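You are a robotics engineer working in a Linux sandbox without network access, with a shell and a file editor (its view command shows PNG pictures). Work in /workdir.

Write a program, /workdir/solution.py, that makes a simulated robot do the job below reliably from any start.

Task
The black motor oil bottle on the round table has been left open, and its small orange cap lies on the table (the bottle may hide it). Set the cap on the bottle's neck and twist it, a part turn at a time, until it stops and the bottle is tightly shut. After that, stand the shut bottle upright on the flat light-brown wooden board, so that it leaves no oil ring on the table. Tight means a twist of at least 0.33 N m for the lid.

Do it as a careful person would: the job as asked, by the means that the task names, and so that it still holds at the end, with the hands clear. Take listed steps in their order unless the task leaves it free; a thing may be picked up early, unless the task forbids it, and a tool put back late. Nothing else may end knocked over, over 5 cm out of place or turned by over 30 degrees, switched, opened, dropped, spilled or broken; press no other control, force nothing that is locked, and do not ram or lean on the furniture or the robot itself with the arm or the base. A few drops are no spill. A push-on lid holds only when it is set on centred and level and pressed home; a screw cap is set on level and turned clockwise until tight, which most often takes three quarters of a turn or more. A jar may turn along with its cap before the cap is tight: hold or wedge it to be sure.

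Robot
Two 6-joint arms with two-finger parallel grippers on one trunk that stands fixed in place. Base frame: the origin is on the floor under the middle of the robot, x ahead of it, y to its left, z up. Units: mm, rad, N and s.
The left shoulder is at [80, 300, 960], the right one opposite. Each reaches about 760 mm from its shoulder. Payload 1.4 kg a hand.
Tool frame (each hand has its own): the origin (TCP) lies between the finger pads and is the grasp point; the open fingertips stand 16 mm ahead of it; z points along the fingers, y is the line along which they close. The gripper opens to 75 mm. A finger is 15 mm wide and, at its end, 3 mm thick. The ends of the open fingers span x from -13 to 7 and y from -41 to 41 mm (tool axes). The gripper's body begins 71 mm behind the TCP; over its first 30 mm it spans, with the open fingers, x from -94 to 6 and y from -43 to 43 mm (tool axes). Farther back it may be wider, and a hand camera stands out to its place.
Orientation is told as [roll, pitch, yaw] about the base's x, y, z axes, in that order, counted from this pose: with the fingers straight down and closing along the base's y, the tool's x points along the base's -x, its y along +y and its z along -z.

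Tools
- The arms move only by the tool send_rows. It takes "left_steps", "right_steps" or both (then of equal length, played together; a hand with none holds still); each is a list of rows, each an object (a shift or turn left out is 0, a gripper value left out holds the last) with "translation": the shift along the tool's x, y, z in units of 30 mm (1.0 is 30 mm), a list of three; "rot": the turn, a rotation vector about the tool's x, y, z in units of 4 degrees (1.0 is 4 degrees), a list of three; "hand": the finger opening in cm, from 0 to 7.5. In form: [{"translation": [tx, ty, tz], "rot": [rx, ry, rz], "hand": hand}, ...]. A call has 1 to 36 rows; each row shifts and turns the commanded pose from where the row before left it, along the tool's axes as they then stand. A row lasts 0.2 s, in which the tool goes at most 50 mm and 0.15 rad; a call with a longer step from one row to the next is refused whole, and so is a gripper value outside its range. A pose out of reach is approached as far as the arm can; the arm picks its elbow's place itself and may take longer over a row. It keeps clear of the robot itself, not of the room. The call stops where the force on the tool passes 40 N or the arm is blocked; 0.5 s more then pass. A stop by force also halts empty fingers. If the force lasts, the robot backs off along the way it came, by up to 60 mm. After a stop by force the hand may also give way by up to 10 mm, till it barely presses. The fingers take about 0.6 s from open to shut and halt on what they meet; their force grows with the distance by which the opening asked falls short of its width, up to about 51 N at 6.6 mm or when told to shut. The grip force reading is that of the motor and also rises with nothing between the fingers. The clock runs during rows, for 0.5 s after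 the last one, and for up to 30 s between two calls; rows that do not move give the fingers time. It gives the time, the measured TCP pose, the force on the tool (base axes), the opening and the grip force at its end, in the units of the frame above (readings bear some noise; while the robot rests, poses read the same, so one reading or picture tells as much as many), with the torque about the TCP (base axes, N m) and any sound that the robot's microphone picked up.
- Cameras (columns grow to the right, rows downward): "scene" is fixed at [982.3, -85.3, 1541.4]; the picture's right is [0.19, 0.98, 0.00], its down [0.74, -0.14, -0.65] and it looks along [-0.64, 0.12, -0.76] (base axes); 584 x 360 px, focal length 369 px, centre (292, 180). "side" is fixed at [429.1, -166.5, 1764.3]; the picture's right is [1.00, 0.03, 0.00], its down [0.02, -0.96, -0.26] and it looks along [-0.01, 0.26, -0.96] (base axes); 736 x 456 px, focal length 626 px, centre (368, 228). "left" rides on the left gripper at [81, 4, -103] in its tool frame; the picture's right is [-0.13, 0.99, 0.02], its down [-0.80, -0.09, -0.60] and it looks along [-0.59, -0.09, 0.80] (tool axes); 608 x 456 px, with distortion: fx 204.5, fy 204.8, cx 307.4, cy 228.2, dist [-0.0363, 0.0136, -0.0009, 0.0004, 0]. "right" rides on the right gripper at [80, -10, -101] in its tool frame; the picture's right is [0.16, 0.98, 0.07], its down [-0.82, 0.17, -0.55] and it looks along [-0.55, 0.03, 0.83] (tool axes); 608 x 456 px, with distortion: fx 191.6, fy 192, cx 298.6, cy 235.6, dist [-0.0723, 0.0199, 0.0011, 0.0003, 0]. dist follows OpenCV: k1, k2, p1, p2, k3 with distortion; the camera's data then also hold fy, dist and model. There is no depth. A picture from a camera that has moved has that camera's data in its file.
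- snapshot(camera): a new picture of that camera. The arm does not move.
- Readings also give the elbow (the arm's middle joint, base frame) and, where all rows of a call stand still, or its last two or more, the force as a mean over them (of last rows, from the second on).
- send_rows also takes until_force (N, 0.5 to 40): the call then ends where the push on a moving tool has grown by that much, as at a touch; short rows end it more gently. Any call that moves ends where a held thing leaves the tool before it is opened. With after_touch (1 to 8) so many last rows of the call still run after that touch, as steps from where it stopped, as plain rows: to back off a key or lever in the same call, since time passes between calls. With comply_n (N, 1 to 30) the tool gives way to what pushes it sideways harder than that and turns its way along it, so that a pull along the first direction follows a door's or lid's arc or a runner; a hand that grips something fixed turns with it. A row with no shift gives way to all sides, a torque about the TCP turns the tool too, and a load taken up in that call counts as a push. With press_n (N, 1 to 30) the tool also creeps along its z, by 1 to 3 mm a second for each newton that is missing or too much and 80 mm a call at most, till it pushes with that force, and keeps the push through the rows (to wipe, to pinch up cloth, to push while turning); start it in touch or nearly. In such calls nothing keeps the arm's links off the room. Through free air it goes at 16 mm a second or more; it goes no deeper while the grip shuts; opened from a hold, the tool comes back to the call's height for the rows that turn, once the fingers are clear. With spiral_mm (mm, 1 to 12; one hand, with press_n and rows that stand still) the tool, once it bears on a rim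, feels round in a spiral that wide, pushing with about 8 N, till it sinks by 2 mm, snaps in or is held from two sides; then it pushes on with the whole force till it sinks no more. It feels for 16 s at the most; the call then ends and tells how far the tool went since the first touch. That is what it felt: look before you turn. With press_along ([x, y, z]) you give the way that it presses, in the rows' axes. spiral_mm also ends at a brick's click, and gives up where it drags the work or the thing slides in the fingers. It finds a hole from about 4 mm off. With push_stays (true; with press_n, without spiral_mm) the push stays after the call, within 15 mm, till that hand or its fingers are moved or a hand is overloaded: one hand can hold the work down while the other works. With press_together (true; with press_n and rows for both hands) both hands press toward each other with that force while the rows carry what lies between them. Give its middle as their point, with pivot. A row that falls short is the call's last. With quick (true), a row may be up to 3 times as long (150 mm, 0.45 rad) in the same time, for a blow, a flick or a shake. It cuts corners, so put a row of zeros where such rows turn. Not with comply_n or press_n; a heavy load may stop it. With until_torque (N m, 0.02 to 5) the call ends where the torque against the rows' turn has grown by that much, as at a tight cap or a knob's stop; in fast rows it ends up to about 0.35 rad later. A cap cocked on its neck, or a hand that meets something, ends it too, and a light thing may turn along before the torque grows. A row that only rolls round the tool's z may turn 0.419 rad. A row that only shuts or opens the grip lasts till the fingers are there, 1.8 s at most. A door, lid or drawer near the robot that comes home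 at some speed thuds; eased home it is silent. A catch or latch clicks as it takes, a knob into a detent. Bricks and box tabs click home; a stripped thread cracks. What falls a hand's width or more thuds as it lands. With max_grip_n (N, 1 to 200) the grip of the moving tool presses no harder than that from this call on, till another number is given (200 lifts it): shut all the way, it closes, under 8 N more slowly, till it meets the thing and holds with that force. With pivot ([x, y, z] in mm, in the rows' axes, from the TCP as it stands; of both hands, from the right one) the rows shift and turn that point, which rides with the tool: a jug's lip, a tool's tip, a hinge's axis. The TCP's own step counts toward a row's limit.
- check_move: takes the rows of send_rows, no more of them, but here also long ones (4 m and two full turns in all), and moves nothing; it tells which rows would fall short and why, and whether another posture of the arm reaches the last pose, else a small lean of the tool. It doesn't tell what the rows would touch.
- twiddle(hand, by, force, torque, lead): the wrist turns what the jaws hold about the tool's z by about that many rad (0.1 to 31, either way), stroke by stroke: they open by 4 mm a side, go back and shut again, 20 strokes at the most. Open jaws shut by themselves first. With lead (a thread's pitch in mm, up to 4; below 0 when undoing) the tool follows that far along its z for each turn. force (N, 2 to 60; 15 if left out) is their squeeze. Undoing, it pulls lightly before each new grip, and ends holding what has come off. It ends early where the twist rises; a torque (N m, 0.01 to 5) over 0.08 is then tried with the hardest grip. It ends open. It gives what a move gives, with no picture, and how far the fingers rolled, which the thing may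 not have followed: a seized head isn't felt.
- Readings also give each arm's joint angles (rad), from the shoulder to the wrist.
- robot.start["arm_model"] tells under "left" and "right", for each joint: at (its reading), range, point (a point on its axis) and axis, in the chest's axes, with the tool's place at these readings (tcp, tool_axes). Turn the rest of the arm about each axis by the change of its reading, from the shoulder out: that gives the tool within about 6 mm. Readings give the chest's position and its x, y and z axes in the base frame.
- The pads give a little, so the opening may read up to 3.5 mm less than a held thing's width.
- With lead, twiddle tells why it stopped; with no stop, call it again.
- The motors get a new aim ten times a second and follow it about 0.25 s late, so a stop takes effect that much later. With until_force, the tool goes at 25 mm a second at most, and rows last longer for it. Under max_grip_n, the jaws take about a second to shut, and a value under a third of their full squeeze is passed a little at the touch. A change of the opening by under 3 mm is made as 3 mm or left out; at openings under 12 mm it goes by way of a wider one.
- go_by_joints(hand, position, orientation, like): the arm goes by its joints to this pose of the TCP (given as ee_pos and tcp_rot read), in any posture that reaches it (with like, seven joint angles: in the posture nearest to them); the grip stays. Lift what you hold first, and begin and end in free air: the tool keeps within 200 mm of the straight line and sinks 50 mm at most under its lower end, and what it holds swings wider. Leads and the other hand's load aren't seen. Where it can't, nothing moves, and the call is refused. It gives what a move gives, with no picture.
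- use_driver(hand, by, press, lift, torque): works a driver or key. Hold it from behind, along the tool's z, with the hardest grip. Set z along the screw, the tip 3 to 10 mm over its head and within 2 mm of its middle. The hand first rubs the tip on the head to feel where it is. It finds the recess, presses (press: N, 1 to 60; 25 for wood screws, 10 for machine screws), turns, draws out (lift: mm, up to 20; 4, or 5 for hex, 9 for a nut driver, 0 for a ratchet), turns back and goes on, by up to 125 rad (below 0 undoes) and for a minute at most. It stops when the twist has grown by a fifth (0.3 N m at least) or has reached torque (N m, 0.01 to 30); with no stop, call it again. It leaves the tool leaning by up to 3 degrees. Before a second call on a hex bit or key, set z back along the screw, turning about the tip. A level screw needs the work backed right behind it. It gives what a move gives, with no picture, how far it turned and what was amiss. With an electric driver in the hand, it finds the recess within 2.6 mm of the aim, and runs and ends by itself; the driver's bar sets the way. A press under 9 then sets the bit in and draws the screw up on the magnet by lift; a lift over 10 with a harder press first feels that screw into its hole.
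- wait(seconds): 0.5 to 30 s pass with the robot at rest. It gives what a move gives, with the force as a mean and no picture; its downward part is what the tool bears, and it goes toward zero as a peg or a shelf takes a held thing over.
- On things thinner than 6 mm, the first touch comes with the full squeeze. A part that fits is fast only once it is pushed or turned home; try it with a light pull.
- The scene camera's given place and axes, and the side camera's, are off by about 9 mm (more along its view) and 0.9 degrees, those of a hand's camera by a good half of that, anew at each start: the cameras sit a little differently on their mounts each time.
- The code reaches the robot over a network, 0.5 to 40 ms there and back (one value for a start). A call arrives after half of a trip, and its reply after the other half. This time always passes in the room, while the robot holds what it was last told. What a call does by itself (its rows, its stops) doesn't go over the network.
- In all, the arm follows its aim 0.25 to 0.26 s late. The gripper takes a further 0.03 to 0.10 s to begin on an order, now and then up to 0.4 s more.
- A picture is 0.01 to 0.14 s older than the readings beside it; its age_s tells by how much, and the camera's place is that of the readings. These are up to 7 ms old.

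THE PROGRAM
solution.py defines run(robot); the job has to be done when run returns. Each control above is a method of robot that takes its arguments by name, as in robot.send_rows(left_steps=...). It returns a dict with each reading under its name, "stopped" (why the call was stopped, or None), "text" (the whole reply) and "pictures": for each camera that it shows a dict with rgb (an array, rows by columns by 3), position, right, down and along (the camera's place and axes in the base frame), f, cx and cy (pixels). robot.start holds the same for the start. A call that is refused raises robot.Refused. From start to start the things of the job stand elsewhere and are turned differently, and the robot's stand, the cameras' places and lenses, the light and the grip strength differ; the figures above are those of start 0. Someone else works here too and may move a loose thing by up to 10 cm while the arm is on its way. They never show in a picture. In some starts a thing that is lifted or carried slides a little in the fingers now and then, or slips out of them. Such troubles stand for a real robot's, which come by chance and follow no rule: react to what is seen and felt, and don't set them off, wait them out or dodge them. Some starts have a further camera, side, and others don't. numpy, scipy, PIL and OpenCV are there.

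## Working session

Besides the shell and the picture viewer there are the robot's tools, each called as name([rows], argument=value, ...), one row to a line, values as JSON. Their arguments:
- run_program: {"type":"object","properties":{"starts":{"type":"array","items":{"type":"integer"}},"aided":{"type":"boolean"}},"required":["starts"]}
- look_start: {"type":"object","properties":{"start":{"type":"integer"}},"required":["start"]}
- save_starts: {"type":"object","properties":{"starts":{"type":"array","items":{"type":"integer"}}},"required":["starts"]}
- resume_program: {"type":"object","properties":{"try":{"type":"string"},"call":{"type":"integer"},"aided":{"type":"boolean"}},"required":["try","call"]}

Start 0 reads:
t: 0.0
left_ee_pos: [392.3, 298.7, 891.1]
left_tcp_rot: [-0.006, 0.019, -0.005]
left_ft_force: [0.0, -0.1, 0.1]
left_moment: [0.03, 0.01, -0.02]
left_gripper_width: 74.9
left_grasp_force: 0.0
left_joint angles: [0.002, 0.461, 0.0, 1.613, 1.086, 1.566, -0.003]
left_elbow: [197.9, 299.9, 1196.1]
right_ee_pos: [397.0, -299.8, 884.1]
right_tcp_rot: [-0.005, 0.0, 0.011]
right_ft_force: [-0.2, -0.1, 0.0]
right_moment: [-0.03, -0.01, 0.0]
right_gripper_width: 74.9
right_grasp_force: 0.2
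right_joint angles: [0.003, 0.468, 0.0, 1.63, 1.044, 1.576, -0.007]
right_elbow: [199.2, -299.1, 1196.2]
chest position: [-0.2, -0.0, 960.0]
chest axes: [[1.0, 0.0, 0.0], [0.0, 1.0, 0.0], [0.0, 0.0, 1.0]]
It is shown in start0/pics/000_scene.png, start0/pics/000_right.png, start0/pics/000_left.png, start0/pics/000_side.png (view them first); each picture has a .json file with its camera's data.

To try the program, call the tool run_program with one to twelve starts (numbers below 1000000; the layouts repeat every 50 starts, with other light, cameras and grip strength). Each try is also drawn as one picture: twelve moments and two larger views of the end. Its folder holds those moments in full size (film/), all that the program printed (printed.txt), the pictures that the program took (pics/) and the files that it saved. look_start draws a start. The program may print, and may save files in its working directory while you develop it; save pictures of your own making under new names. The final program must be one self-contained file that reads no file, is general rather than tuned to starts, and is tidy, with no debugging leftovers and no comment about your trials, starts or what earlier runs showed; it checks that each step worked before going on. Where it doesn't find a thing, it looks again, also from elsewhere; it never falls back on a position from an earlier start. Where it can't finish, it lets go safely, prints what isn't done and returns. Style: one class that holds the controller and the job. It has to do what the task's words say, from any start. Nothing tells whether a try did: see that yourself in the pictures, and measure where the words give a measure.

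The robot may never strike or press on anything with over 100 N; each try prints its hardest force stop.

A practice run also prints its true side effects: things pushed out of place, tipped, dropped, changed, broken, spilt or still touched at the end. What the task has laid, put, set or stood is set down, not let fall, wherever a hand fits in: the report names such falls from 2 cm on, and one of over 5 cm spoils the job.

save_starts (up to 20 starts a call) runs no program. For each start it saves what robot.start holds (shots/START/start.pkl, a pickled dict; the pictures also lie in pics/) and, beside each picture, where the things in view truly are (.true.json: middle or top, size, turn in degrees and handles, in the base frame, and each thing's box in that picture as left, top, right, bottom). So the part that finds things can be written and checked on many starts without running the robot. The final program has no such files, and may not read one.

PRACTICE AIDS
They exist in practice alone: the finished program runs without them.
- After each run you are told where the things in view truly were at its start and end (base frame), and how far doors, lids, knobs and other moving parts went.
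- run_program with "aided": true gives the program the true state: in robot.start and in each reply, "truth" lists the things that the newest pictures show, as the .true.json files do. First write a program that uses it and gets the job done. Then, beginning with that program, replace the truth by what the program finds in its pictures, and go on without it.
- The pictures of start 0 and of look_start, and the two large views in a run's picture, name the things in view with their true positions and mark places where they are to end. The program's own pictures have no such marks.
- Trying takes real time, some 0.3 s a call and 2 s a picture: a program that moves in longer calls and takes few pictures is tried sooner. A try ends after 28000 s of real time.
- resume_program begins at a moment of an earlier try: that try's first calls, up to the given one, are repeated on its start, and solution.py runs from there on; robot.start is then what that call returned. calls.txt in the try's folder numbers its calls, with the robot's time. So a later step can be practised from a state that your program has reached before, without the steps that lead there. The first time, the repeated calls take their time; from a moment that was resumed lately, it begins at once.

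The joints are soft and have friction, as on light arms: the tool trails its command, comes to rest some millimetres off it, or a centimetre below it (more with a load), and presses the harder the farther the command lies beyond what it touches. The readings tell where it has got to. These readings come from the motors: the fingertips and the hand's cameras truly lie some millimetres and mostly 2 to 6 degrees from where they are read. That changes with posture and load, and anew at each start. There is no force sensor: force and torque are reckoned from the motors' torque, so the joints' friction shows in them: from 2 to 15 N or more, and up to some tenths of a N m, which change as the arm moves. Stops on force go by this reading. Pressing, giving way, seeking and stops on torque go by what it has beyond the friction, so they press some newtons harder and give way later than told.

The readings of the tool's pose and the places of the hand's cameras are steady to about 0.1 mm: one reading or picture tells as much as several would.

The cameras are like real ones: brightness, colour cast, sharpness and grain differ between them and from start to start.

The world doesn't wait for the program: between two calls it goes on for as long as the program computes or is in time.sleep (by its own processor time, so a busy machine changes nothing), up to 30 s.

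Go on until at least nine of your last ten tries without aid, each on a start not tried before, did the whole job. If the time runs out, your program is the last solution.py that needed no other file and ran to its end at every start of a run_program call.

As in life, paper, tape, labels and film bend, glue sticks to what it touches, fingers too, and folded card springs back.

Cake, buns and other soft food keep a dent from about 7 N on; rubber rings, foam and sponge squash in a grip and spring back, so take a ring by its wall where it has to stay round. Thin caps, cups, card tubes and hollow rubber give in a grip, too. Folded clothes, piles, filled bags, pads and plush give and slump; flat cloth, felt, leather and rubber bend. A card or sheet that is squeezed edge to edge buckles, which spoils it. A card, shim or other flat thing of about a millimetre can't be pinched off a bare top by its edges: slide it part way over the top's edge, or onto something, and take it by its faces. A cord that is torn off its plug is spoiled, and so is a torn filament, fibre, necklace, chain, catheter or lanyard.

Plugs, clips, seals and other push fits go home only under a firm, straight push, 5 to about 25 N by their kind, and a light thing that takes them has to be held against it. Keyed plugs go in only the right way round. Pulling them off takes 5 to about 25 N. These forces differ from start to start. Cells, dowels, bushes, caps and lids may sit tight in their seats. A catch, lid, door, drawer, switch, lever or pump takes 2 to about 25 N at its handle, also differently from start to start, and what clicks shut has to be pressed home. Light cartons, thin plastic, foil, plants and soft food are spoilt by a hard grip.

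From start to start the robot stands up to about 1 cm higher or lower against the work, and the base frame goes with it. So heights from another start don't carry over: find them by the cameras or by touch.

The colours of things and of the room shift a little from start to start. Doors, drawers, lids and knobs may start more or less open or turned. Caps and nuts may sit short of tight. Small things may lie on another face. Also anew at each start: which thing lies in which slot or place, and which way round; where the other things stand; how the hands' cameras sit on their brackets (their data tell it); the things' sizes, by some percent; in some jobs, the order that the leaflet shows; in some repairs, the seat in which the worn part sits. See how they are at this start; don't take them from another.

```bash
cd /workdir && ls -laR . | head -50 && for f in start0/pics/*.json; do echo $f; cat $f; echo; done; nproc; free -g; python3 -c "import cv2, scipy, numpy; print(cv2.__version__, scipy.__version__, numpy.__version__)"
```

```text
.:
total 16
drwxr-xr-x  4 agent agent 4096 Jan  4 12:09 .
drwxr-xr-x 22 root  root  4096 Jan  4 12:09 ..
drwxr-xr-x  2 agent agent 4096 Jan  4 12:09 pics
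drwxr-xr-x  3 agent agent 4096 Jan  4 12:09 start0

./pics:
total 8
drwxr-xr-x 2 agent agent 4096 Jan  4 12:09 .
drwxr-xr-x 4 agent agent 4096 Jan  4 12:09 ..

./start0:
total 12
drwxr-xr-x 3 agent agent 4096 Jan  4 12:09 .
drwxr-xr-x 4 agent agent 4096 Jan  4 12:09 ..
drwxr-xr-x 2 agent agent 4096 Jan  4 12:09 pics

./start0/pics:
total 1632
drwxr-xr-x 2 agent agent   4096 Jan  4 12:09 .
drwxr-xr-x 3 agent agent   4096 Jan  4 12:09 ..
-rw-r--r-- 1 agent agent    276 Jan  1  1970 000_left.json
-rw-r--r-- 1 agent agent 417549 Jan  1  1970 000_left.png
-rw-r--r-- 1 agent agent    274 Jan  1  1970 000_right.json
-rw-r--r-- 1 agent agent 383373 Jan  1  1970 000_right.png
-rw-r--r-- 1 agent agent    192 Jan  1  1970 000_scene.json
-rw-r--r-- 1 agent agent 372334 Jan  1  1970 000_scene.png
-rw-r--r-- 1 agent agent    195 Jan  1  1970 000_side.json
-rw-r--r-- 1 agent agent 469993 Jan  1  1970 000_side.png
start0/pics/000_left.json
{"position": [314.2, 303.1, 996.5], "right": [0.1311, 0.9911, -0.0239], "down": [0.8061, -0.0926, 0.5846], "along": [0.5772, -0.0959, -0.8109], "f": 204.5, "cx": 307.4, "cy": 228.2, "fy": 204.8, "dist": [-0.0363, 0.0136, -0.0009, 0.0004, 0], "model": "radial", "age_s": 0.025}
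start0/pics/000_right.json
{"position": [317.7, -311.0, 985.9], "right": [-0.1686, 0.983, -0.0729], "down": [0.8171, 0.1808, 0.5473], "along": [0.5512, 0.0328, -0.8338], "f": 191.6, "cx": 298.6, "cy": 235.6, "fy": 192.0, "dist": [-0.0723, 0.0199, 0.0011, 0.0003, 0], "model": "radial", "age_s": 0.033}
start0/pics/000_scene.json
{"position": [982.3, -85.3, 1541.4], "right": [0.189, 0.982, 0.0], "down": [0.744, -0.1432, -0.6526], "along": [-0.6409, 0.1233, -0.7577], "f": 369.1, "cx": 292.0, "cy": 180.0, "age_s": 0.034}
start0/pics/000_side.json
{"position": [429.1, -166.5, 1764.3], "right": [0.9997, 0.0257, 0.0], "down": [0.0248, -0.9645, -0.2631], "along": [-0.0068, 0.263, -0.9648], "f": 626.4, "cx": 368.0, "cy": 228.0, "age_s": 0.019}
2
               total        used        free      shared  buff/cache   available
Mem:               3           0           3           0           0           3
Swap:              0           0           0
4.12.0 1.16.1 2.3.5
```

View /workdir/start0/pics/000_scene.png

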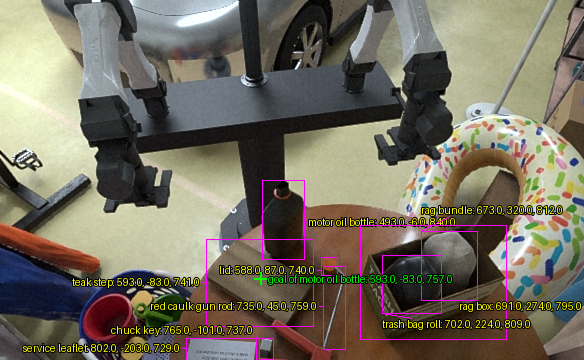

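View /workdir/start0/pics/000_right.png

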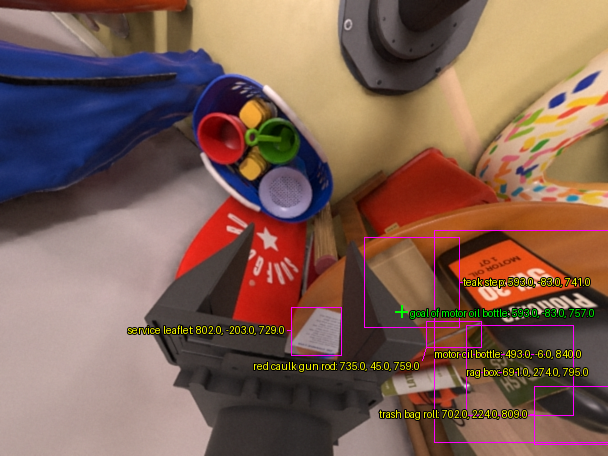

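View /workdir/start0/pics/000_left.png

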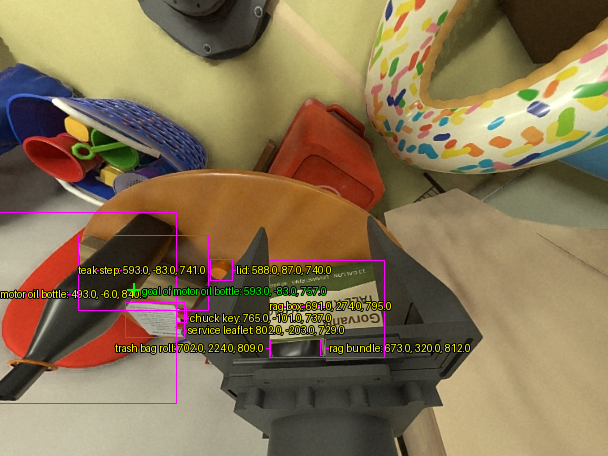

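View /workdir/start0/pics/000_side.png

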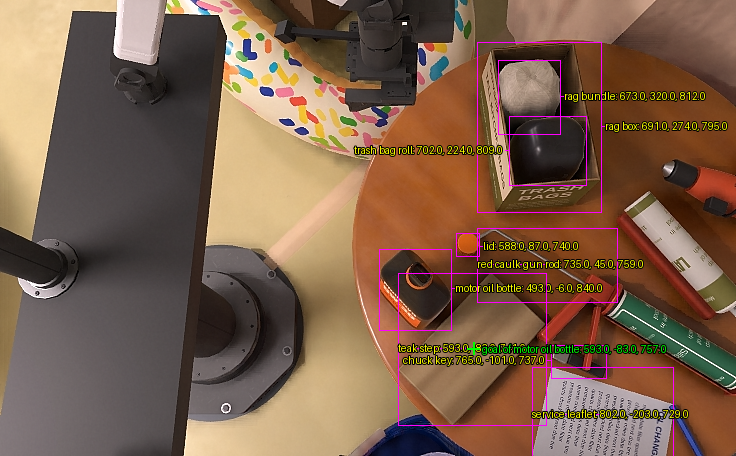

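save_starts(starts=[0,1,2,3,4,5,6,7,8,9,10,11,12,13,14,15,16,17,18,19])

```text
shots/0: start.pkl, pics/000_scene.true.json, pics/000_right.true.json, pics/000_left.true.json, pics/000_side.true.json
shots/1: start.pkl, pics/000_scene.true.json, pics/000_right.true.json, pics/000_left.true.json, pics/000_side.true.json
shots/2: start.pkl, pics/000_scene.true.json, pics/000_right.true.json, pics/000_left.true.json, pics/000_side.true.json
shots/3: start.pkl, pics/000_scene.true.json, pics/000_right.true.json, pics/000_left.true.json, pics/000_side.true.json
shots/4: start.pkl, pics/000_scene.true.json, pics/000_right.true.json, pics/000_left.true.json, pics/000_side.true.json
shots/5: start.pkl, pics/000_scene.true.json, pics/000_right.true.json, pics/000_left.true.json, pics/000_side.true.json
shots/6: start.pkl, pics/000_scene.true.json, pics/000_right.true.json, pics/000_left.true.json, pics/000_side.true.json
shots/7: start.pkl, pics/000_scene.true.json, pics/000_right.true.json, pics/000_left.true.json, pics/000_side.true.json
shots/8: start.pkl, pics/000_scene.true.json, pics/000_right.true.json, pics/000_left.true.json, pics/000_side.true.json
shots/9: start.pkl, pics/000_scene.true.json, pics/000_right.true.json, pics/000_left.true.json, pics/000_side.true.json
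shots/10: start.pkl, pics/000_scene.true.json, pics/000_right.true.json, pics/000_left.true.json, pics/000_side.true.json
shots/11: start.pkl, pics/000_scene.true.json, pics/000_right.true.json, pics/000_left.true.json, pics/000_side.true.json
shots/12: start.pkl, pics/000_scene.true.json, pics/000_right.true.json, pics/000_left.true.json, pics/000_side.true.json
shots/13: start.pkl, pics/000_scene.true.json, pics/000_right.true.json, pics/000_left.true.json, pics/000_side.true.json
shots/14: start.pkl, pics/000_scene.true.json, pics/000_right.true.json, pics/000_left.true.json, pics/000_side.true.json
shots/15: start.pkl, pics/000_scene.true.json, pics/000_right.true.json, pics/000_left.true.json, pics/000_side.true.json
shots/16: start.pkl, pics/000_scene.true.json, pics/000_right.true.json, pics/000_left.true.json, pics/000_side.true.json
shots/17: start.pkl, pics/000_scene.true.json, pics/000_right.true.json, pics/000_left.true.json, pics/000_side.true.json
shots/18: start.pkl, pics/000_scene.true.json, pics/000_right.true.json, pics/000_left.true.json, pics/000_side.true.json
shots/19: start.pkl, pics/000_scene.true.json, pics/000_right.true.json, pics/000_left.true.json, pics/000_side.true.json
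```

```bash
cd /workdir && ls -R shots/0; cat shots/0/pics/000_side.true.json; echo; python3 -c "
import pickle
d=pickle.load(open('shots/0/start.pkl','rb'))
for k,v in d.items():
    if k=='pictures':
        for c,p in v.items():
            print(c,{a:(b.shape if a=='rgb' else b) for a,b in p.items()})
    else: print(k,':',v)
"
```

```text
shots/0:
pics
start.pkl

shots/0/pics:
000_left.json
000_left.png
000_left.true.json
000_right.json
000_right.png
000_right.true.json
000_scene.json
000_scene.png
000_scene.true.json
000_side.json
000_side.png
000_side.true.json
{"time_s": 0.0, "things": [{"name": "motor oil bottle", "centre": [493.0, -6.0, 840.0], "size": [103.0, 62.0, 223.0], "yaw": -46.0, "tilt": 0, "foot_top_z": [729.0, 952.0], "box": [379, 249, 451, 330]}, {"name": "teak step", "centre": [593.0, -83.0, 741.0], "size": [220.0, 120.0, 25.0], "yaw": 47.0, "tilt": 0, "foot_top_z": [729.0, 754.0], "box": [398, 273, 546, 425]}, {"name": "rag bundle", "centre": [673.0, 320.0, 812.0], "corners": [[711.0, 365.0, 769.0], [626.0, 346.0, 855.0], [635.0, 278.0, 854.0], [719.0, 293.0, 767.0]], "top_z": 897.0, "box": [498, 60, 560, 134]}, {"name": "rag box", "centre": [691.0, 274.0, 795.0], "size": [235.0, 134.0, 134.0], "yaw": -83.0, "tilt": 0, "foot_top_z": [729.0, 862.0], "box": [477, 42, 601, 212]}, {"name": "lid", "centre": [588.0, 87.0, 740.0], "size": [36.0, 36.0, 22.0], "yaw": -95.0, "tilt": 0, "foot_top_z": [729.0, 751.0], "box": [456, 233, 479, 256]}, {"name": "trash bag roll", "centre": [702.0, 224.0, 809.0], "size": [99.0, 104.0, 157.0], "yaw": -83.0, "tilt": 6, "foot_top_z": [724.0, 894.0], "box": [509, 116, 586, 185]}, {"name": "chuck key", "centre": [765.0, -101.0, 737.0], "size": [85.0, 24.0, 16.0], "yaw": 157.0, "tilt": 0, "foot_top_z": [729.0, 745.0], "box":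 [551, 345, 606, 378]}, {"name": "service leaflet", "centre": [802.0, -203.0, 729.0], "corners": [[917.0, -162.0, 729.0], [724.0, -110.0, 729.0], [688.0, -245.0, 729.0], [881.0, -297.0, 729.0]], "top_z": 730.0, "own_corners": [[724.0, -110.0, 729.0], [688.0, -245.0, 729.0], [881.0, -297.0, 729.0], [917.0, -162.0, 729.0]], "lies_open": 1.0, "box": [532, 367, 673, 456]}, {"name": "red caulk gun rod", "centre": [735.0, 45.0, 759.0], "moves": "slides", "axis": [0.86, -0.51, 0.0], "now": -0.0, "shut_open": [0.0, 160.0], "box": [477, 228, 617, 302]}]}
stopped : None
text : t: 0.0
left_ee_pos: [392.3, 298.7, 891.1]
left_tcp_rot: [-0.006, 0.019, -0.005]
left_ft_force: [0.0, -0.1, 0.1]
left_moment: [0.03, 0.01, -0.02]
left_gripper_width: 74.9
left_grasp_force: 0.0
left_joint angles: [0.002, 0.461, 0.0, 1.613, 1.086, 1.566, -0.003]
left_elbow: [197.9, 299.9, 1196.1]
right_ee_pos: [397.0, -299.8, 884.1]
right_tcp_rot: [-0.005, 0.0, 0.011]
right_ft_force: [-0.2, -0.1, 0.0]
right_moment: [-0.03, -0.01, 0.0]
right_gripper_width: 74.9
right_grasp_force: 0.2
right_joint angles: [0.003, 0.468, 0.0, 1.63, 1.044, 1.576, -0.007]
right_elbow: [199.2, -299.1, 1196.2]
chest position: [-0.2, -0.0, 960.0]
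chest axes: [[1.0, 0.0, 0.0], [0.0, 1.0, 0.0], [0.0, 0.0, 1.0]]
t : 0.0
left_ee_pos : [392.3, 298.7, 891.1]
left_tcp_rot : [-0.006, 0.019, -0.005]
left_ft_force : [0.0, -0.1, 0.1]
left_moment : [0.03, 0.01, -0.02]
left_gripper_width : 74.9
left_grasp_force : 0.0
left_joint angles : [0.002, 0.461, 0.0, 1.613, 1.086, 1.566, -0.003]
left_elbow : [197.9, 299.9, 1196.1]
right_ee_pos : [397.0, -299.8, 884.1]
right_tcp_rot : [-0.005, 0.0, 0.011]
right_ft_force : [-0.2, -0.1, 0.0]
right_moment : [-0.03, -0.01, 0.0]
right_gripper_width : 74.9
right_grasp_force : 0.2
right_joint angles : [0.003, 0.468, 0.0, 1.63, 1.044, 1.576, -0.007]
right_elbow : [199.2, -299.1, 1196.2]
chest position : [-0.2, -0.0, 960.0]
chest axes : [[1.0, 0.0, 0.0], [0.0, 1.0, 0.0], [0.0, 0.0, 1.0]]
scene {'position': array([ 982.3,  -85.3, 1541.4]), 'right': array([0.189, 0.982, 0.   ]), 'down': array([ 0.744 , -0.1432, -0.6526]), 'along': array([-0.6409,  0.1233, -0.7577]), 'f': 369.1, 'cx': 292.0, 'cy': 180.0, 'age_s': 0.034, 'rgb': (360, 584, 3)}
right {'position': array([ 317.7, -311. ,  985.9]), 'right': array([-0.1686,  0.983 , -0.0729]), 'down': array([0.8171, 0.1808, 0.5473]), 'along': array([ 0.5512,  0.0328, -0.8338]), 'f': 191.6, 'cx': 298.6, 'cy': 235.6, 'fy': 192.0, 'dist': array([-0.0723,  0.0199,  0.0011,  0.0003,  0.    ]), 'model': 'radial', 'age_s': 0.033, 'rgb': (456, 608, 3)}
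left {'position': array([314.2, 303.1, 996.5]), 'right': array([ 0.1311,  0.9911, -0.0239]), 'down': array([ 0.8061, -0.0926,  0.5846]), 'along': array([ 0.5772, -0.0959, -0.8109]), 'f': 204.5, 'cx': 307.4, 'cy': 228.2, 'fy': 204.8, 'dist': array([-0.0363,  0.0136, -0.0009,  0.0004,  0.    ]), 'model': 'radial', 'age_s': 0.025, 'rgb': (456, 608, 3)}
side {'position': array([ 429.1, -166.5, 1764.3]), 'right': array([0.9997, 0.0257, 0.    ]), 'down': array([ 0.0248, -0.9645, -0.2631]), 'along': array([-0.0068,  0.263 , -0.9648]), 'f': 626.4, 'cx': 368.0, 'cy': 228.0, 'age_s': 0.019, 'rgb': (456, 736, 3)}
arm_model : {'left': {'at': [0.00122, 0.46129, 0.0, 1.61321, 1.08577, 1.56486, -0.00436], 'range': [[-2.58309, 3.01942], [-1.53589, 2.05949], [0.0, 0.0], [0.03491, 3.05433], [-1.53589, 1.53589], [0.03491, 3.10669], [-2.05949, 2.05949]], 'point': [[60.0, 300.0, -40.9], [80.0, 300.0, 0.0], [80.0, 300.0, 0.0], [197.5, 299.8, 236.4], [441.0, 299.5, 170.7], [479.1, 299.5, 96.0], [439.0, 299.4, 61.4]], 'axis': [[0.0, 0.0, -1.0], [0.0011, 1.0, 0.0], [0.0, 0.0, 0.0], [0.0011, 1.0, 0.0], [0.0011, 1.0, 0.0], [0.9998, -0.0011, -0.0188], [0.0188, 0.0058, 0.9998]], 'slides': [False, False, False, False, False, False, False], 'tcp': [392.5, 298.8, -68.7], 'tool_axes': [[-0.9998, 0.0055, 0.0188], [0.0054, 1.0, -0.0059], [-0.0188, -0.0058, -0.9998]]}, 'right': {'at': [0.00419, 0.46722, 0.0, 1.62996, 1.04388, 1.57603, -0.00681], 'range': [[-2.58309, 3.01942], [-1.53589, 2.05949], [0.0, 0.0], [0.03491, 3.05433], [-1.53589, 1.53589], [0.03491, 3.10669], [-2.05949, 2.05949]], 'point': [[60.0, -300.0, -40.9], [80.0, -299.9, 0.0], [80.0, -299.9, 0.0], [198.9, -299.4, 235.7], [440.9, -298.4, 164.5], [480.4, -298.3, 90.5], [440.9, -298.6, 55.2]], 'axis': [[0.0, 0.0, 1.0], [-0.0042, 1.0, 0.0], [0.0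, 0.0, 0.0], [-0.0042, 1.0, 0.0], [-0.0042, 1.0, 0.0], [-1.0, -0.0042, -0.0005], [0.0005, -0.0053, -1.0]], 'slides': [False, False, False, False, False, False, False], 'tcp': [397.0, -299.8, -75.8], 'tool_axes': [[-0.9999, -0.0109, -0.0005], [-0.0109, 0.9999, -0.0053], [0.0005, -0.0053, -1.0]]}}
```

save_starts(starts=[20,21,22,23,24,25,26,27,28,29,30,31,32,33,34,35,36,37,38,39])

```text
shots/20: start.pkl, pics/000_scene.true.json, pics/000_right.true.json, pics/000_left.true.json, pics/000_side.true.json
shots/21: start.pkl, pics/000_scene.true.json, pics/000_right.true.json, pics/000_left.true.json, pics/000_side.true.json
shots/22: start.pkl, pics/000_scene.true.json, pics/000_right.true.json, pics/000_left.true.json, pics/000_side.true.json
shots/23: start.pkl, pics/000_scene.true.json, pics/000_right.true.json, pics/000_left.true.json, pics/000_side.true.json
shots/24: start.pkl, pics/000_scene.true.json, pics/000_right.true.json, pics/000_left.true.json, pics/000_side.true.json
shots/25: start.pkl, pics/000_scene.true.json, pics/000_right.true.json, pics/000_left.true.json, pics/000_side.true.json
shots/26: start.pkl, pics/000_scene.true.json, pics/000_right.true.json, pics/000_left.true.json, pics/000_side.true.json
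shots/27: start.pkl, pics/000_scene.true.json, pics/000_right.true.json, pics/000_left.true.json, pics/000_side.true.json
shots/28: start.pkl, pics/000_scene.true.json, pics/000_right.true.json, pics/000_left.true.json, pics/000_side.true.json
shots/29: start.pkl, pics/000_scene.true.json, pics/000_right.true.json, pics/000_left.true.json, pics/000_side.true.json
shots/30: start.pkl, pics/000_scene.true.json, pics/000_right.true.json, pics/000_left.true.json, pics/000_side.true.json
shots/31: start.pkl, pics/000_scene.true.json, pics/000_right.true.json, pics/000_left.true.json, pics/000_side.true.json
shots/32: start.pkl, pics/000_scene.true.json, pics/000_right.true.json, pics/000_left.true.json, pics/000_side.true.json
shots/33: start.pkl, pics/000_scene.true.json, pics/000_right.true.json, pics/000_left.true.json, pics/000_side.true.json
shots/34: start.pkl, pics/000_scene.true.json, pics/000_right.true.json, pics/000_left.true.json, pics/000_side.true.json
shots/35: start.pkl, pics/000_scene.true.json, pics/000_right.true.json, pics/000_left.true.json, pics/000_side.true.json
shots/36: start.pkl, pics/000_scene.true.json, pics/000_right.true.json, pics/000_left.true.json, pics/000_side.true.json
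shots/37: start.pkl, pics/000_scene.true.json, pics/000_right.true.json, pics/000_left.true.json, pics/000_side.true.json
shots/38: start.pkl, pics/000_scene.true.json, pics/000_right.true.json, pics/000_left.true.json, pics/000_side.true.json
shots/39: start.pkl, pics/000_scene.true.json, pics/000_right.true.json, pics/000_left.true.json, pics/000_side.true.json
```

```bash
cd /workdir && mkdir -p dev && cat > dev/summ.py <<'E'
import json,glob,pickle,os,sys
def truth(s):
    th={}
    for f in glob.glob(f'/workdir/shots/{s}/pics/*.true.json'):
        for t in json.load(open(f))['things']:
            th.setdefault(t['name'],dict(t,cams=[]))['cams'].append(os.path.basename(f)[4:6])
    return th
if __name__=='__main__':
  for s in sorted(int(x) for x in os.listdir('shots')):
    th=truth(s)
    d=pickle.load(open(f'shots/{s}/start.pkl','rb'))
    print(s,list(d['pictures']), d['pictures']['scene']['position'],d['pictures']['scene']['rgb'].shape,d['pictures']['scene']['f'])
    for n in ['motor oil bottle','lid','teak step']:
        t=th.get(n)
        print('   ',n[:5],*( (t['centre'],t['size'],t['yaw'],t['tilt'],t['foot_top_z'],t['cams']) if t else ['--']))
E
python3 dev/summ.py
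```

```text
0 ['scene', 'right', 'left', 'side'] [ 982.3  -85.3 1541.4] (360, 584, 3) 369.1
    motor [493.0, -6.0, 840.0] [103.0, 62.0, 223.0] -46.0 0 [729.0, 952.0] ['si', 'sc', 'ri', 'le']
    lid [588.0, 87.0, 740.0] [36.0, 36.0, 22.0] -95.0 0 [729.0, 751.0] ['si', 'sc', 'ri', 'le']
    teak  [593.0, -83.0, 741.0] [220.0, 120.0, 25.0] 47.0 0 [729.0, 754.0] ['si', 'sc', 'ri', 'le']
1 ['scene', 'right', 'left', 'side'] [1177.   491.3 1707.5] (360, 584, 3) 494.5
    motor [492.0, 33.0, 836.0] [103.0, 62.0, 223.0] -160.0 0 [724.0, 947.0] ['si', 'sc', 'ri', 'le']
    lid [625.0, 140.0, 735.0] [36.0, 36.0, 22.0] -95.0 0 [724.0, 746.0] ['si', 'sc', 'ri', 'le']
    teak  [611.0, -46.0, 737.0] [220.0, 120.0, 25.0] 46.0 0 [724.0, 749.0] ['si', 'sc', 'ri', 'le']
2 ['scene', 'right', 'left', 'side'] [ 966.9  -76.5 1584.3] (360, 584, 3) 376.2
    motor [549.0, 144.0, 849.0] [103.0, 62.0, 223.0] -13.0 0 [737.0, 960.0] ['si', 'sc', 'ri', 'le']
    lid [637.0, 96.0, 748.0] [36.0, 36.0, 22.0] -6.0 0 [737.0, 759.0] ['si', 'sc', 'ri', 'le']
    teak  [604.0, -86.0, 750.0] [220.0, 120.0, 25.0] 40.0 0 [737.0, 762.0] ['si', 'sc', 'ri', 'le']
3 ['scene', 'right', 'left', 'side'] [ 950.3  -95.7 1593.7] (360, 584, 3) 363.3
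    motor [479.0, 160.0, 843.0] [103.0, 62.0, 223.0] -71.0 0 [731.0, 954.0] ['si', 'sc', 'ri', 'le']
    lid [616.0, 140.0, 742.0] [36.0, 36.0, 22.0] -66.0 0 [731.0, 753.0] ['si', 'sc', 'ri', 'le']
    teak  [616.0, -27.0, 744.0] [220.0, 120.0, 25.0] 47.0 0 [731.0, 756.0] ['si', 'sc', 'ri', 'le']
4 ['scene', 'right', 'left', 'side'] [ 173.8 -427.8 1576.4] (360, 584, 3) 494.5
    motor [409.0, 108.0, 831.0] [103.0, 62.0, 223.0] -12.0 0 [719.0, 942.0] ['si', 'sc', 'ri', 'le']
    lid [520.0, 135.0, 730.0] [36.0, 36.0, 22.0] -93.0 0 [719.0, 741.0] ['si', 'sc', 'ri', 'le']
    teak  [533.0, -28.0, 732.0] [220.0, 120.0, 25.0] 51.0 0 [719.0, 744.0] ['si', 'sc', 'ri', 'le']
5 ['scene', 'right', 'left', 'side'] [1008.4   67.5 1518.3] (360, 584, 3) 357.4
    motor [440.0, 145.0, 846.0] [103.0, 62.0, 223.0] -45.0 0 [734.0, 957.0] ['si', 'sc', 'ri', 'le']
    lid [572.0, 163.0, 745.0] [36.0, 36.0, 22.0] -28.0 0 [734.0, 756.0] ['si', 'sc', 'ri', 'le']
    teak  [592.0, -8.0, 747.0] [220.0, 120.0, 25.0] 51.0 0 [734.0, 759.0] ['si', 'sc', 'ri', 'le']
6 ['scene', 'right', 'left', 'side'] [1069.   258.7 1405.1] (360, 584, 3) 378.5
    motor [502.0, 73.0, 847.0] [103.0, 62.0, 223.0] -108.0 0 [735.0, 958.0] ['si', 'sc', 'ri', 'le']
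    lid [598.0, 179.0, 746.0] [36.0, 36.0, 22.0] 3.0 0 [735.0, 757.0] ['si', 'sc', 'ri', 'le']
    teak  [612.0, -6.0, 748.0] [220.0, 120.0, 25.0] 49.0 0 [735.0, 760.0] ['si', 'sc', 'ri', 'le']
7 ['scene', 'right', 'left', 'side'] [ 863.   322.2 1525.2] (360, 584, 3) 443.1
    motor [425.0, 56.0, 843.0] [103.0, 62.0, 223.0] -152.0 0 [732.0, 955.0] ['si', 'sc', 'ri', 'le']
    lid [573.0, 80.0, 743.0] [36.0, 36.0, 22.0] -86.0 0 [732.0, 754.0] ['si', 'sc', 'ri', 'le']
    teak  [548.0, -81.0, 744.0] [220.0, 120.0, 25.0] 40.0 0 [732.0, 757.0] ['si', 'sc', 'ri', 'le']
8 ['scene', 'right', 'left', 'side'] [ 678.2  498.8 1492.2] (360, 584, 3) 494.5
    motor [455.0, 107.0, 843.0] [103.0, 62.0, 223.0] -3.0 0 [732.0, 955.0] ['si', 'sc', 'ri', 'le']
    lid [577.0, 80.0, 743.0] [36.0, 36.0, 22.0] -57.0 0 [732.0, 754.0] ['si', 'sc', 'ri', 'le']
    teak  [539.0, -147.0, 744.0] [220.0, 120.0, 25.0] -138.0 0 [732.0, 757.0] ['si', 'sc', 'ri', 'le']
9 ['scene', 'right', 'left', 'side'] [1059.1  350.5 1378. ] (360, 584, 3) 400.4
    motor [551.0, 73.0, 843.0] [103.0, 62.0, 223.0] 95.0 0 [731.0, 954.0] ['si', 'sc', 'ri', 'le']
    lid [647.0, 127.0, 742.0] [36.0, 36.0, 22.0] -43.0 0 [731.0, 753.0] ['si', 'sc', 'ri', 'le']
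    teak  [632.0, -42.0, 744.0] [220.0, 120.0, 25.0] 46.0 0 [731.0, 756.0] ['si', 'sc', 'ri', 'le']
10 ['scene', 'right', 'left', 'side'] [ 468.1  550.2 1572.6] (360, 584, 3) 494.5
    motor [531.0, 71.0, 849.0] [103.0, 62.0, 223.0] -96.0 0 [737.0, 960.0] ['si', 'sc', 'ri', 'le']
    lid [615.0, 145.0, 748.0] [36.0, 36.0, 22.0] -57.0 0 [737.0, 759.0] ['si', 'sc', 'ri', 'le']
    teak  [614.0, -27.0, 750.0] [220.0, 120.0, 25.0] 51.0 0 [737.0, 762.0] ['si', 'sc', 'ri', 'le']
11 ['scene', 'right', 'left', 'side'] [ 827.6  461.  1515.6] (360, 584, 3) 455.5
    motor [483.0, 179.0, 844.0] [103.0, 62.0, 223.0] -146.0 0 [733.0, 956.0] ['si', 'sc', 'ri', 'le']
    lid [583.0, 190.0, 744.0] [36.0, 36.0, 22.0] -70.0 0 [733.0, 755.0] ['si', 'sc', 'ri', 'le']
    teak  [599.0, 16.0, 745.0] [220.0, 120.0, 25.0] 49.0 0 [733.0, 758.0] ['si', 'sc', 'ri', 'le']
12 ['scene', 'right', 'left', 'side'] [ 165.2 -419.  1609. ] (360, 584, 3) 494.5
    motor [552.0, 146.0, 846.0] [103.0, 62.0, 223.0] -34.0 0 [735.0, 958.0] ['si', 'sc', 'ri', 'le']
    lid [628.0, 82.0, 746.0] [36.0, 36.0, 22.0] -4.0 0 [735.0, 757.0] ['si', 'sc', 'ri', 'le']
    teak  [580.0, -77.0, 747.0] [220.0, 120.0, 25.0] -55.0 0 [735.0, 760.0] ['si', 'sc', 'ri', 'le']
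13 ['scene', 'right', 'left', 'side'] [1139.4  174.2 1382.2] (360, 584, 3) 367.7
    motor [511.0, 218.0, 846.0] [103.0, 62.0, 223.0] 148.0 0 [734.0, 957.0] ['si', 'sc', 'ri', 'le']
    lid [625.0, 186.0, 745.0] [36.0, 36.0, 22.0] -38.0 0 [734.0, 756.0] ['si', 'sc', 'ri', 'le']
    teak  [640.0, 16.0, 747.0] [220.0, 120.0, 25.0] 52.0 0 [734.0, 759.0] ['si', 'sc', 'ri', 'le']
14 ['scene', 'right', 'left', 'side'] [1106.8  -56.4 1460.3] (360, 584, 3) 365.6
    motor [525.0, 54.0, 843.0] [103.0, 62.0, 223.0] 24.0 0 [731.0, 954.0] ['si', 'sc', 'ri', 'le']
    lid [641.0, 65.0, 742.0] [36.0, 36.0, 22.0] -10.0 0 [731.0, 753.0] ['si', 'sc', 'ri', 'le']
    teak  [633.0, -111.0, 744.0] [220.0, 120.0, 25.0] 42.0 0 [731.0, 756.0] ['si', 'sc', 'ri', 'le']
15 ['scene', 'right', 'left', 'side'] [ 370.6 -507.6 1562. ] (360, 584, 3) 494.5
    motor [426.0, 72.0, 838.0] [103.0, 62.0, 223.0] 45.0 0 [726.0, 949.0] ['si', 'sc', 'ri', 'le']
    lid [539.0, 149.0, 737.0] [36.0, 36.0, 22.0] -92.0 0 [726.0, 748.0] ['si', 'sc', 'ri', 'le']
    teak  [542.0, -36.0, 739.0] [220.0, 120.0, 25.0] 45.0 0 [726.0, 751.0] ['si', 'sc', 'ri', 'le']
16 ['scene', 'right', 'left', 'side'] [1094.5  210.  1343.6] (360, 584, 3) 367.8
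    motor [448.0, 125.0, 833.0] [103.0, 62.0, 223.0] -120.0 0 [721.0, 944.0] ['si', 'sc', 'ri', 'le']
    lid [567.0, 203.0, 732.0] [36.0, 36.0, 22.0] -32.0 0 [721.0, 743.0] ['si', 'sc', 'ri', 'le']
    teak  [584.0, 33.0, 734.0] [220.0, 120.0, 25.0] 50.0 0 [721.0, 746.0] ['si', 'sc', 'ri', 'le']
17 ['scene', 'right', 'left', 'side'] [ 9.120e+02 -3.000e-01  1.585e+03] (360, 584, 3) 370.4
    motor [464.0, 234.0, 844.0] [103.0, 62.0, 223.0] 60.0 0 [733.0, 956.0] ['si', 'sc', 'ri', 'le']
    lid [572.0, 172.0, 744.0] [36.0, 36.0, 22.0] -69.0 0 [733.0, 755.0] ['si', 'sc', 'ri', 'le']
    teak  [566.0, 3.0, 745.0] [220.0, 120.0, 25.0] 48.0 0 [733.0, 758.0] ['si', 'sc', 'ri', 'le']
18 ['scene', 'right', 'left', 'side'] [  47.  -644.1 1858.4] (360, 584, 3) 494.5
    motor [462.0, 120.0, 844.0] [103.0, 62.0, 223.0] -163.0 0 [732.0, 955.0] ['si', 'sc', 'ri', 'le']
    lid [576.0, 166.0, 743.0] [36.0, 36.0, 22.0] -60.0 0 [732.0, 754.0] ['si', 'sc', 'ri', 'le']
    teak  [575.0, -7.0, 745.0] [220.0, 120.0, 25.0] 52.0 0 [732.0, 757.0] ['si', 'sc', 'ri', 'le']
19 ['scene', 'right', 'left', 'side'] [1234.7  275.  1735.3] (360, 584, 3) 494.5
    motor [481.0, 28.0, 833.0] [103.0, 62.0, 223.0] 26.0 0 [721.0, 944.0] ['si', 'sc', 'ri', 'le']
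    lid [620.0, 42.0, 732.0] [36.0, 36.0, 22.0] -29.0 0 [721.0, 743.0] ['si', 'sc', 'ri', 'le']
    teak  [558.0, -112.0, 734.0] [220.0, 120.0, 25.0] 119.0 0 [721.0, 746.0] ['si', 'sc', 'ri', 'le']
20 ['scene', 'right', 'left', 'side'] [ 256.3  487.3 1576.3] (360, 584, 3) 419.2
    motor [500.0, 8.0, 841.0] [103.0, 62.0, 223.0] 63.0 0 [730.0, 953.0] ['si', 'sc', 'ri', 'le']
    lid [599.0, 59.0, 741.0] [36.0, 36.0, 22.0] -24.0 0 [730.0, 752.0] ['si', 'sc', 'ri', 'le']
    teak  [579.0, -130.0, 742.0] [220.0, 120.0, 25.0] 42.0 0 [730.0, 755.0] ['si', 'sc', 'ri', 'le']
21 ['scene', 'right', 'left', 'side'] [ 615.8  595.2 1476.5] (360, 584, 3) 494.5
    motor [484.0, 27.0, 839.0] [103.0, 62.0, 223.0] 29.0 0 [728.0, 951.0] ['si', 'sc', 'ri', 'le']
    lid [611.0, 62.0, 739.0] [36.0, 36.0, 22.0] -35.0 0 [728.0, 750.0] ['si', 'sc', 'ri', 'le']
    teak  [596.0, -105.0, 740.0] [220.0, 120.0, 25.0] 41.0 0 [728.0, 753.0] ['si', 'sc', 'ri', 'le']
22 ['scene', 'right', 'left', 'side'] [ 931.6  149.9 1565.5] (360, 584, 3) 394.4
    motor [493.0, 85.0, 847.0] [103.0, 62.0, 223.0] 113.0 0 [735.0, 958.0] ['si', 'sc', 'ri', 'le']
    lid [593.0, 120.0, 746.0] [36.0, 36.0, 22.0] -88.0 0 [735.0, 757.0] ['si', 'sc', 'ri', 'le']
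    teak  [580.0, -55.0, 748.0] [220.0, 120.0, 25.0] 46.0 0 [735.0, 760.0] ['si', 'sc', 'ri', 'le']
23 ['scene', 'right', 'left', 'side'] [1004.3  -74.8 1451.9] (360, 584, 3) 365.1
    motor [412.0, 30.0, 837.0] [103.0, 62.0, 223.0] -107.0 0 [726.0, 949.0] ['si', 'sc', 'ri', 'le']
    lid [544.0, 63.0, 737.0] [36.0, 36.0, 22.0] -16.0 0 [726.0, 748.0] ['si', 'sc', 'ri', 'le']
    teak  [526.0, -106.0, 738.0] [220.0, 120.0, 25.0] 41.0 0 [726.0, 751.0] ['si', 'sc', 'ri', 'le']
24 ['scene', 'right', 'left', 'side'] [ 986.1  351.6 1375.4] (360, 584, 3) 386.6
    motor [447.0, 126.0, 836.0] [103.0, 62.0, 223.0] -22.0 0 [724.0, 947.0] ['si', 'sc', 'ri', 'le']
    lid [555.0, 153.0, 735.0] [36.0, 36.0, 22.0] 8.0 0 [724.0, 746.0] ['si', 'sc', 'ri', 'le']
    teak  [564.0, -11.0, 737.0] [220.0, 120.0, 25.0] 49.0 0 [724.0, 749.0] ['si', 'sc', 'ri', 'le']
25 ['scene', 'right', 'left', 'side'] [ 857.6 -131.2 1594.1] (360, 584, 3) 379.7
    motor [492.0, 173.0, 832.0] [103.0, 62.0, 223.0] -54.0 0 [721.0, 944.0] ['si', 'sc', 'ri', 'le']
    lid [573.0, 118.0, 732.0] [36.0, 36.0, 22.0] -29.0 0 [721.0, 743.0] ['si', 'sc', 'ri', 'le']
    teak  [556.0, -49.0, 733.0] [220.0, 120.0, 25.0] 43.0 0 [721.0, 746.0] ['si', 'sc', 'ri', 'le']
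26 ['scene', 'right', 'left', 'side'] [  66.7  307.9 1640.6] (360, 584, 3) 494.5
    motor [514.0, 98.0, 847.0] [103.0, 62.0, 223.0] 3.0 0 [736.0, 959.0] ['si', 'sc', 'ri', 'le']
    lid [611.0, 82.0, 747.0] [36.0, 36.0, 22.0] -40.0 0 [736.0, 758.0] ['si', 'sc', 'ri', 'le']
    teak  [599.0, -108.0, 748.0] [220.0, 120.0, 25.0] 42.0 0 [736.0, 761.0] ['si', 'sc', 'ri', 'le']
27 ['scene', 'right', 'left', 'side'] [1180.4  493.6 1653.3] (360, 584, 3) 494.5
    motor [455.0, 101.0, 839.0] [103.0, 62.0, 223.0] 40.0 0 [727.0, 950.0] ['si', 'sc', 'ri', 'le']
    lid [595.0, 78.0, 738.0] [36.0, 36.0, 22.0] -12.0 0 [727.0, 749.0] ['si', 'sc', 'ri', 'le']
    teak  [579.0, -100.0, 740.0] [220.0, 120.0, 25.0] 47.0 0 [727.0, 752.0] ['si', 'sc', 'ri', 'le']
28 ['scene', 'right', 'left', 'side'] [ 954.7  374.3 1457.9] (360, 584, 3) 423.6
    motor [506.0, 49.0, 840.0] [103.0, 62.0, 223.0] -31.0 0 [729.0, 952.0] ['si', 'sc', 'ri', 'le']
    lid [600.0, 131.0, 740.0] [36.0, 36.0, 22.0] -77.0 0 [729.0, 751.0] ['si', 'sc', 'ri', 'le']
    teak  [609.0, -39.0, 741.0] [220.0, 120.0, 25.0] 46.0 0 [729.0, 754.0] ['si', 'sc', 'ri', 'le']
29 ['scene', 'right', 'left', 'side'] [ 638.3 -383.8 1598.2] (360, 584, 3) 483.9
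    motor [440.0, 40.0, 845.0] [103.0, 62.0, 223.0] -99.0 0 [734.0, 957.0] ['si', 'sc', 'ri', 'le']
    lid [523.0, 109.0, 745.0] [36.0, 36.0, 22.0] -43.0 0 [734.0, 756.0] ['si', 'sc', 'ri', 'le']
    teak  [525.0, -64.0, 746.0] [220.0, 120.0, 25.0] 46.0 0 [734.0, 759.0] ['si', 'sc', 'ri', 'le']
30 ['scene', 'right', 'left', 'side'] [ 967.5  -64.4 1568.8] (360, 584, 3) 358.4
    motor [459.0, 67.0, 848.0] [103.0, 62.0, 223.0] -65.0 0 [737.0, 960.0] ['si', 'sc', 'ri', 'le']
    lid [584.0, 121.0, 748.0] [36.0, 36.0, 22.0] -77.0 0 [737.0, 759.0] ['si', 'sc', 'ri', 'le']
    teak  [598.0, -63.0, 749.0] [220.0, 120.0, 25.0] 48.0 0 [737.0, 762.0] ['si', 'sc', 'ri', 'le']
31 ['scene', 'right', 'left', 'side'] [1136.3  311.9 1784.2] (360, 584, 3) 494.5
    motor [472.0, 97.0, 847.0] [103.0, 62.0, 223.0] 46.0 0 [736.0, 959.0] ['si', 'sc', 'ri', 'le']
    lid [572.0, 76.0, 747.0] [36.0, 36.0, 22.0] -52.0 0 [736.0, 758.0] ['si', 'sc', 'ri', 'le']
    teak  [542.0, -87.0, 748.0] [220.0, 120.0, 25.0] 40.0 0 [736.0, 761.0] ['si', 'sc', 'ri', 'le']
32 ['scene', 'right', 'left', 'side'] [ 158.4  403.4 1628.9] (360, 584, 3) 494.5
    motor [553.0, 36.0, 839.0] [103.0, 62.0, 223.0] 166.0 0 [728.0, 951.0] ['si', 'sc', 'ri', 'le']
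    lid [651.0, 72.0, 739.0] [36.0, 36.0, 22.0] -52.0 0 [728.0, 750.0] ['si', 'sc', 'ri', 'le']
    teak  [622.0, -109.0, 740.0] [220.0, 120.0, 25.0] 41.0 0 [728.0, 753.0] ['si', 'sc', 'ri', 'le']
33 ['scene', 'right', 'left', 'side'] [1224.5  542.6 1611.1] (360, 584, 3) 494.5
    motor [503.0, 121.0, 836.0] [103.0, 62.0, 223.0] 114.0 0 [724.0, 947.0] ['si', 'sc', 'ri', 'le']
    lid [618.0, 130.0, 735.0] [36.0, 36.0, 22.0] -55.0 0 [724.0, 746.0] ['si', 'sc', 'ri', 'le']
    teak  [612.0, -36.0, 737.0] [220.0, 120.0, 25.0] 48.0 0 [724.0, 749.0] ['si', 'sc', 'ri', 'le']
34 ['scene', 'right', 'left', 'side'] [ 755.8  555.  1464.9] (360, 584, 3) 494.5
    motor [485.0, 96.0, 848.0] [103.0, 62.0, 223.0] 150.0 0 [737.0, 960.0] ['si', 'sc', 'ri', 'le']
    lid [607.0, 121.0, 748.0] [36.0, 36.0, 22.0] -5.0 0 [737.0, 759.0] ['si', 'sc', 'ri', 'le']
    teak  [615.0, -62.0, 749.0] [220.0, 120.0, 25.0] 47.0 0 [737.0, 762.0] ['si', 'sc', 'ri', 'le']
35 ['scene', 'right', 'left', 'side'] [ 998.9  485.2 1822.8] (360, 584, 3) 494.5
    motor [456.0, -8.0, 835.0] [103.0, 62.0, 223.0] -10.0 0 [724.0, 947.0] ['si', 'sc', 'ri', 'le']
    lid [594.0, 95.0, 735.0] [36.0, 36.0, 22.0] -96.0 0 [724.0, 746.0] ['si', 'sc', 'ri', 'le']
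    teak  [582.0, -87.0, 736.0] [220.0, 120.0, 25.0] 46.0 0 [724.0, 749.0] ['si', 'sc', 'ri', 'le']
36 ['scene', 'right', 'left', 'side'] [ 693.6  444.2 1587.8] (360, 584, 3) 494.5
    motor [501.0, 52.0, 847.0] [103.0, 62.0, 223.0] -51.0 0 [735.0, 958.0] ['si', 'sc', 'ri', 'le']
    lid [593.0, 83.0, 746.0] [36.0, 36.0, 22.0] -90.0 0 [735.0, 757.0] ['si', 'sc', 'ri', 'le']
    teak  [582.0, -86.0, 748.0] [220.0, 120.0, 25.0] 41.0 0 [735.0, 760.0] ['si', 'sc', 'ri', 'le']
37 ['scene', 'right', 'left', 'side'] [ 933.5    6.2 1535.7] (360, 584, 3) 374.5
    motor [443.0, 10.0, 839.0] [103.0, 62.0, 223.0] 21.0 0 [728.0, 951.0] ['si', 'sc', 'ri', 'le']
    lid [546.0, 78.0, 739.0] [36.0, 36.0, 22.0] -42.0 0 [728.0, 750.0] ['si', 'sc', 'ri', 'le']
    teak  [533.0, -95.0, 740.0] [220.0, 120.0, 25.0] 44.0 0 [728.0, 753.0] ['si', 'sc', 'ri', 'le']
38 ['scene', 'right', 'left', 'side'] [1078.1  224.2 1346.8] (360, 584, 3) 385.2
    motor [472.0, 189.0, 834.0] [103.0, 62.0, 223.0] -103.0 0 [722.0, 945.0] ['si', 'sc', 'ri', 'le']
    lid [562.0, 141.0, 733.0] [36.0, 36.0, 22.0] -60.0 0 [722.0, 744.0] ['si', 'sc', 'ri', 'le']
    teak  [584.0, -34.0, 735.0] [220.0, 120.0, 25.0] 51.0 0 [722.0, 747.0] ['si', 'sc', 'ri', 'le']
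39 ['scene', 'right', 'left', 'side'] [ 642.9 -464.2 1617. ] (360, 584, 3) 494.5
    motor [494.0, 86.0, 841.0] [103.0, 62.0, 223.0] 53.0 0 [730.0, 953.0] ['si', 'sc', 'ri', 'le']
    lid [631.0, 89.0, 741.0] [36.0, 36.0, 22.0] -60.0 0 [730.0, 752.0] ['si', 'sc', 'ri', 'le']
    teak  [611.0, -81.0, 742.0] [220.0, 120.0, 25.0] 44.0 0 [730.0, 755.0] ['si', 'sc', 'ri', 'le']
```

```bash
cd /workdir && cat > dev/mont.py <<'E'
import pickle,sys,cv2,numpy as np
cam=sys.argv[1]; ss=list(map(int,sys.argv[3:]))
ims=[]
for s in ss:
    d=pickle.load(open(f'shots/{s}/start.pkl','rb'))
    im=d['pictures'][cam]['rgb'][:,:,::-1].copy()
    cv2.putText(im,str(s),(5,25),0,1,(0,0,255),2)
    ims.append(im)
n=3
while len(ims)%n: ims.append(ims[0]*0)
cv2.imwrite(sys.argv[2],np.vstack([np.hstack(ims[i:i+n]) for i in range(0,len(ims),n)]))
E
python3 dev/mont.py scene dev/m_scene.png 0 1 2 3 4 5 6 7 8 9 10 11; python3 dev/mont.py side dev/m_side.png 0 1 2 3 4 5 6 7 8;  python3 dev/mont.py left dev/m_left.png 0 1 2 3 4 5 6 7 8; python3 dev/mont.py right dev/m_right.png 0 1 2 3 4 5 6 7 8
```

```text
(no output)
```

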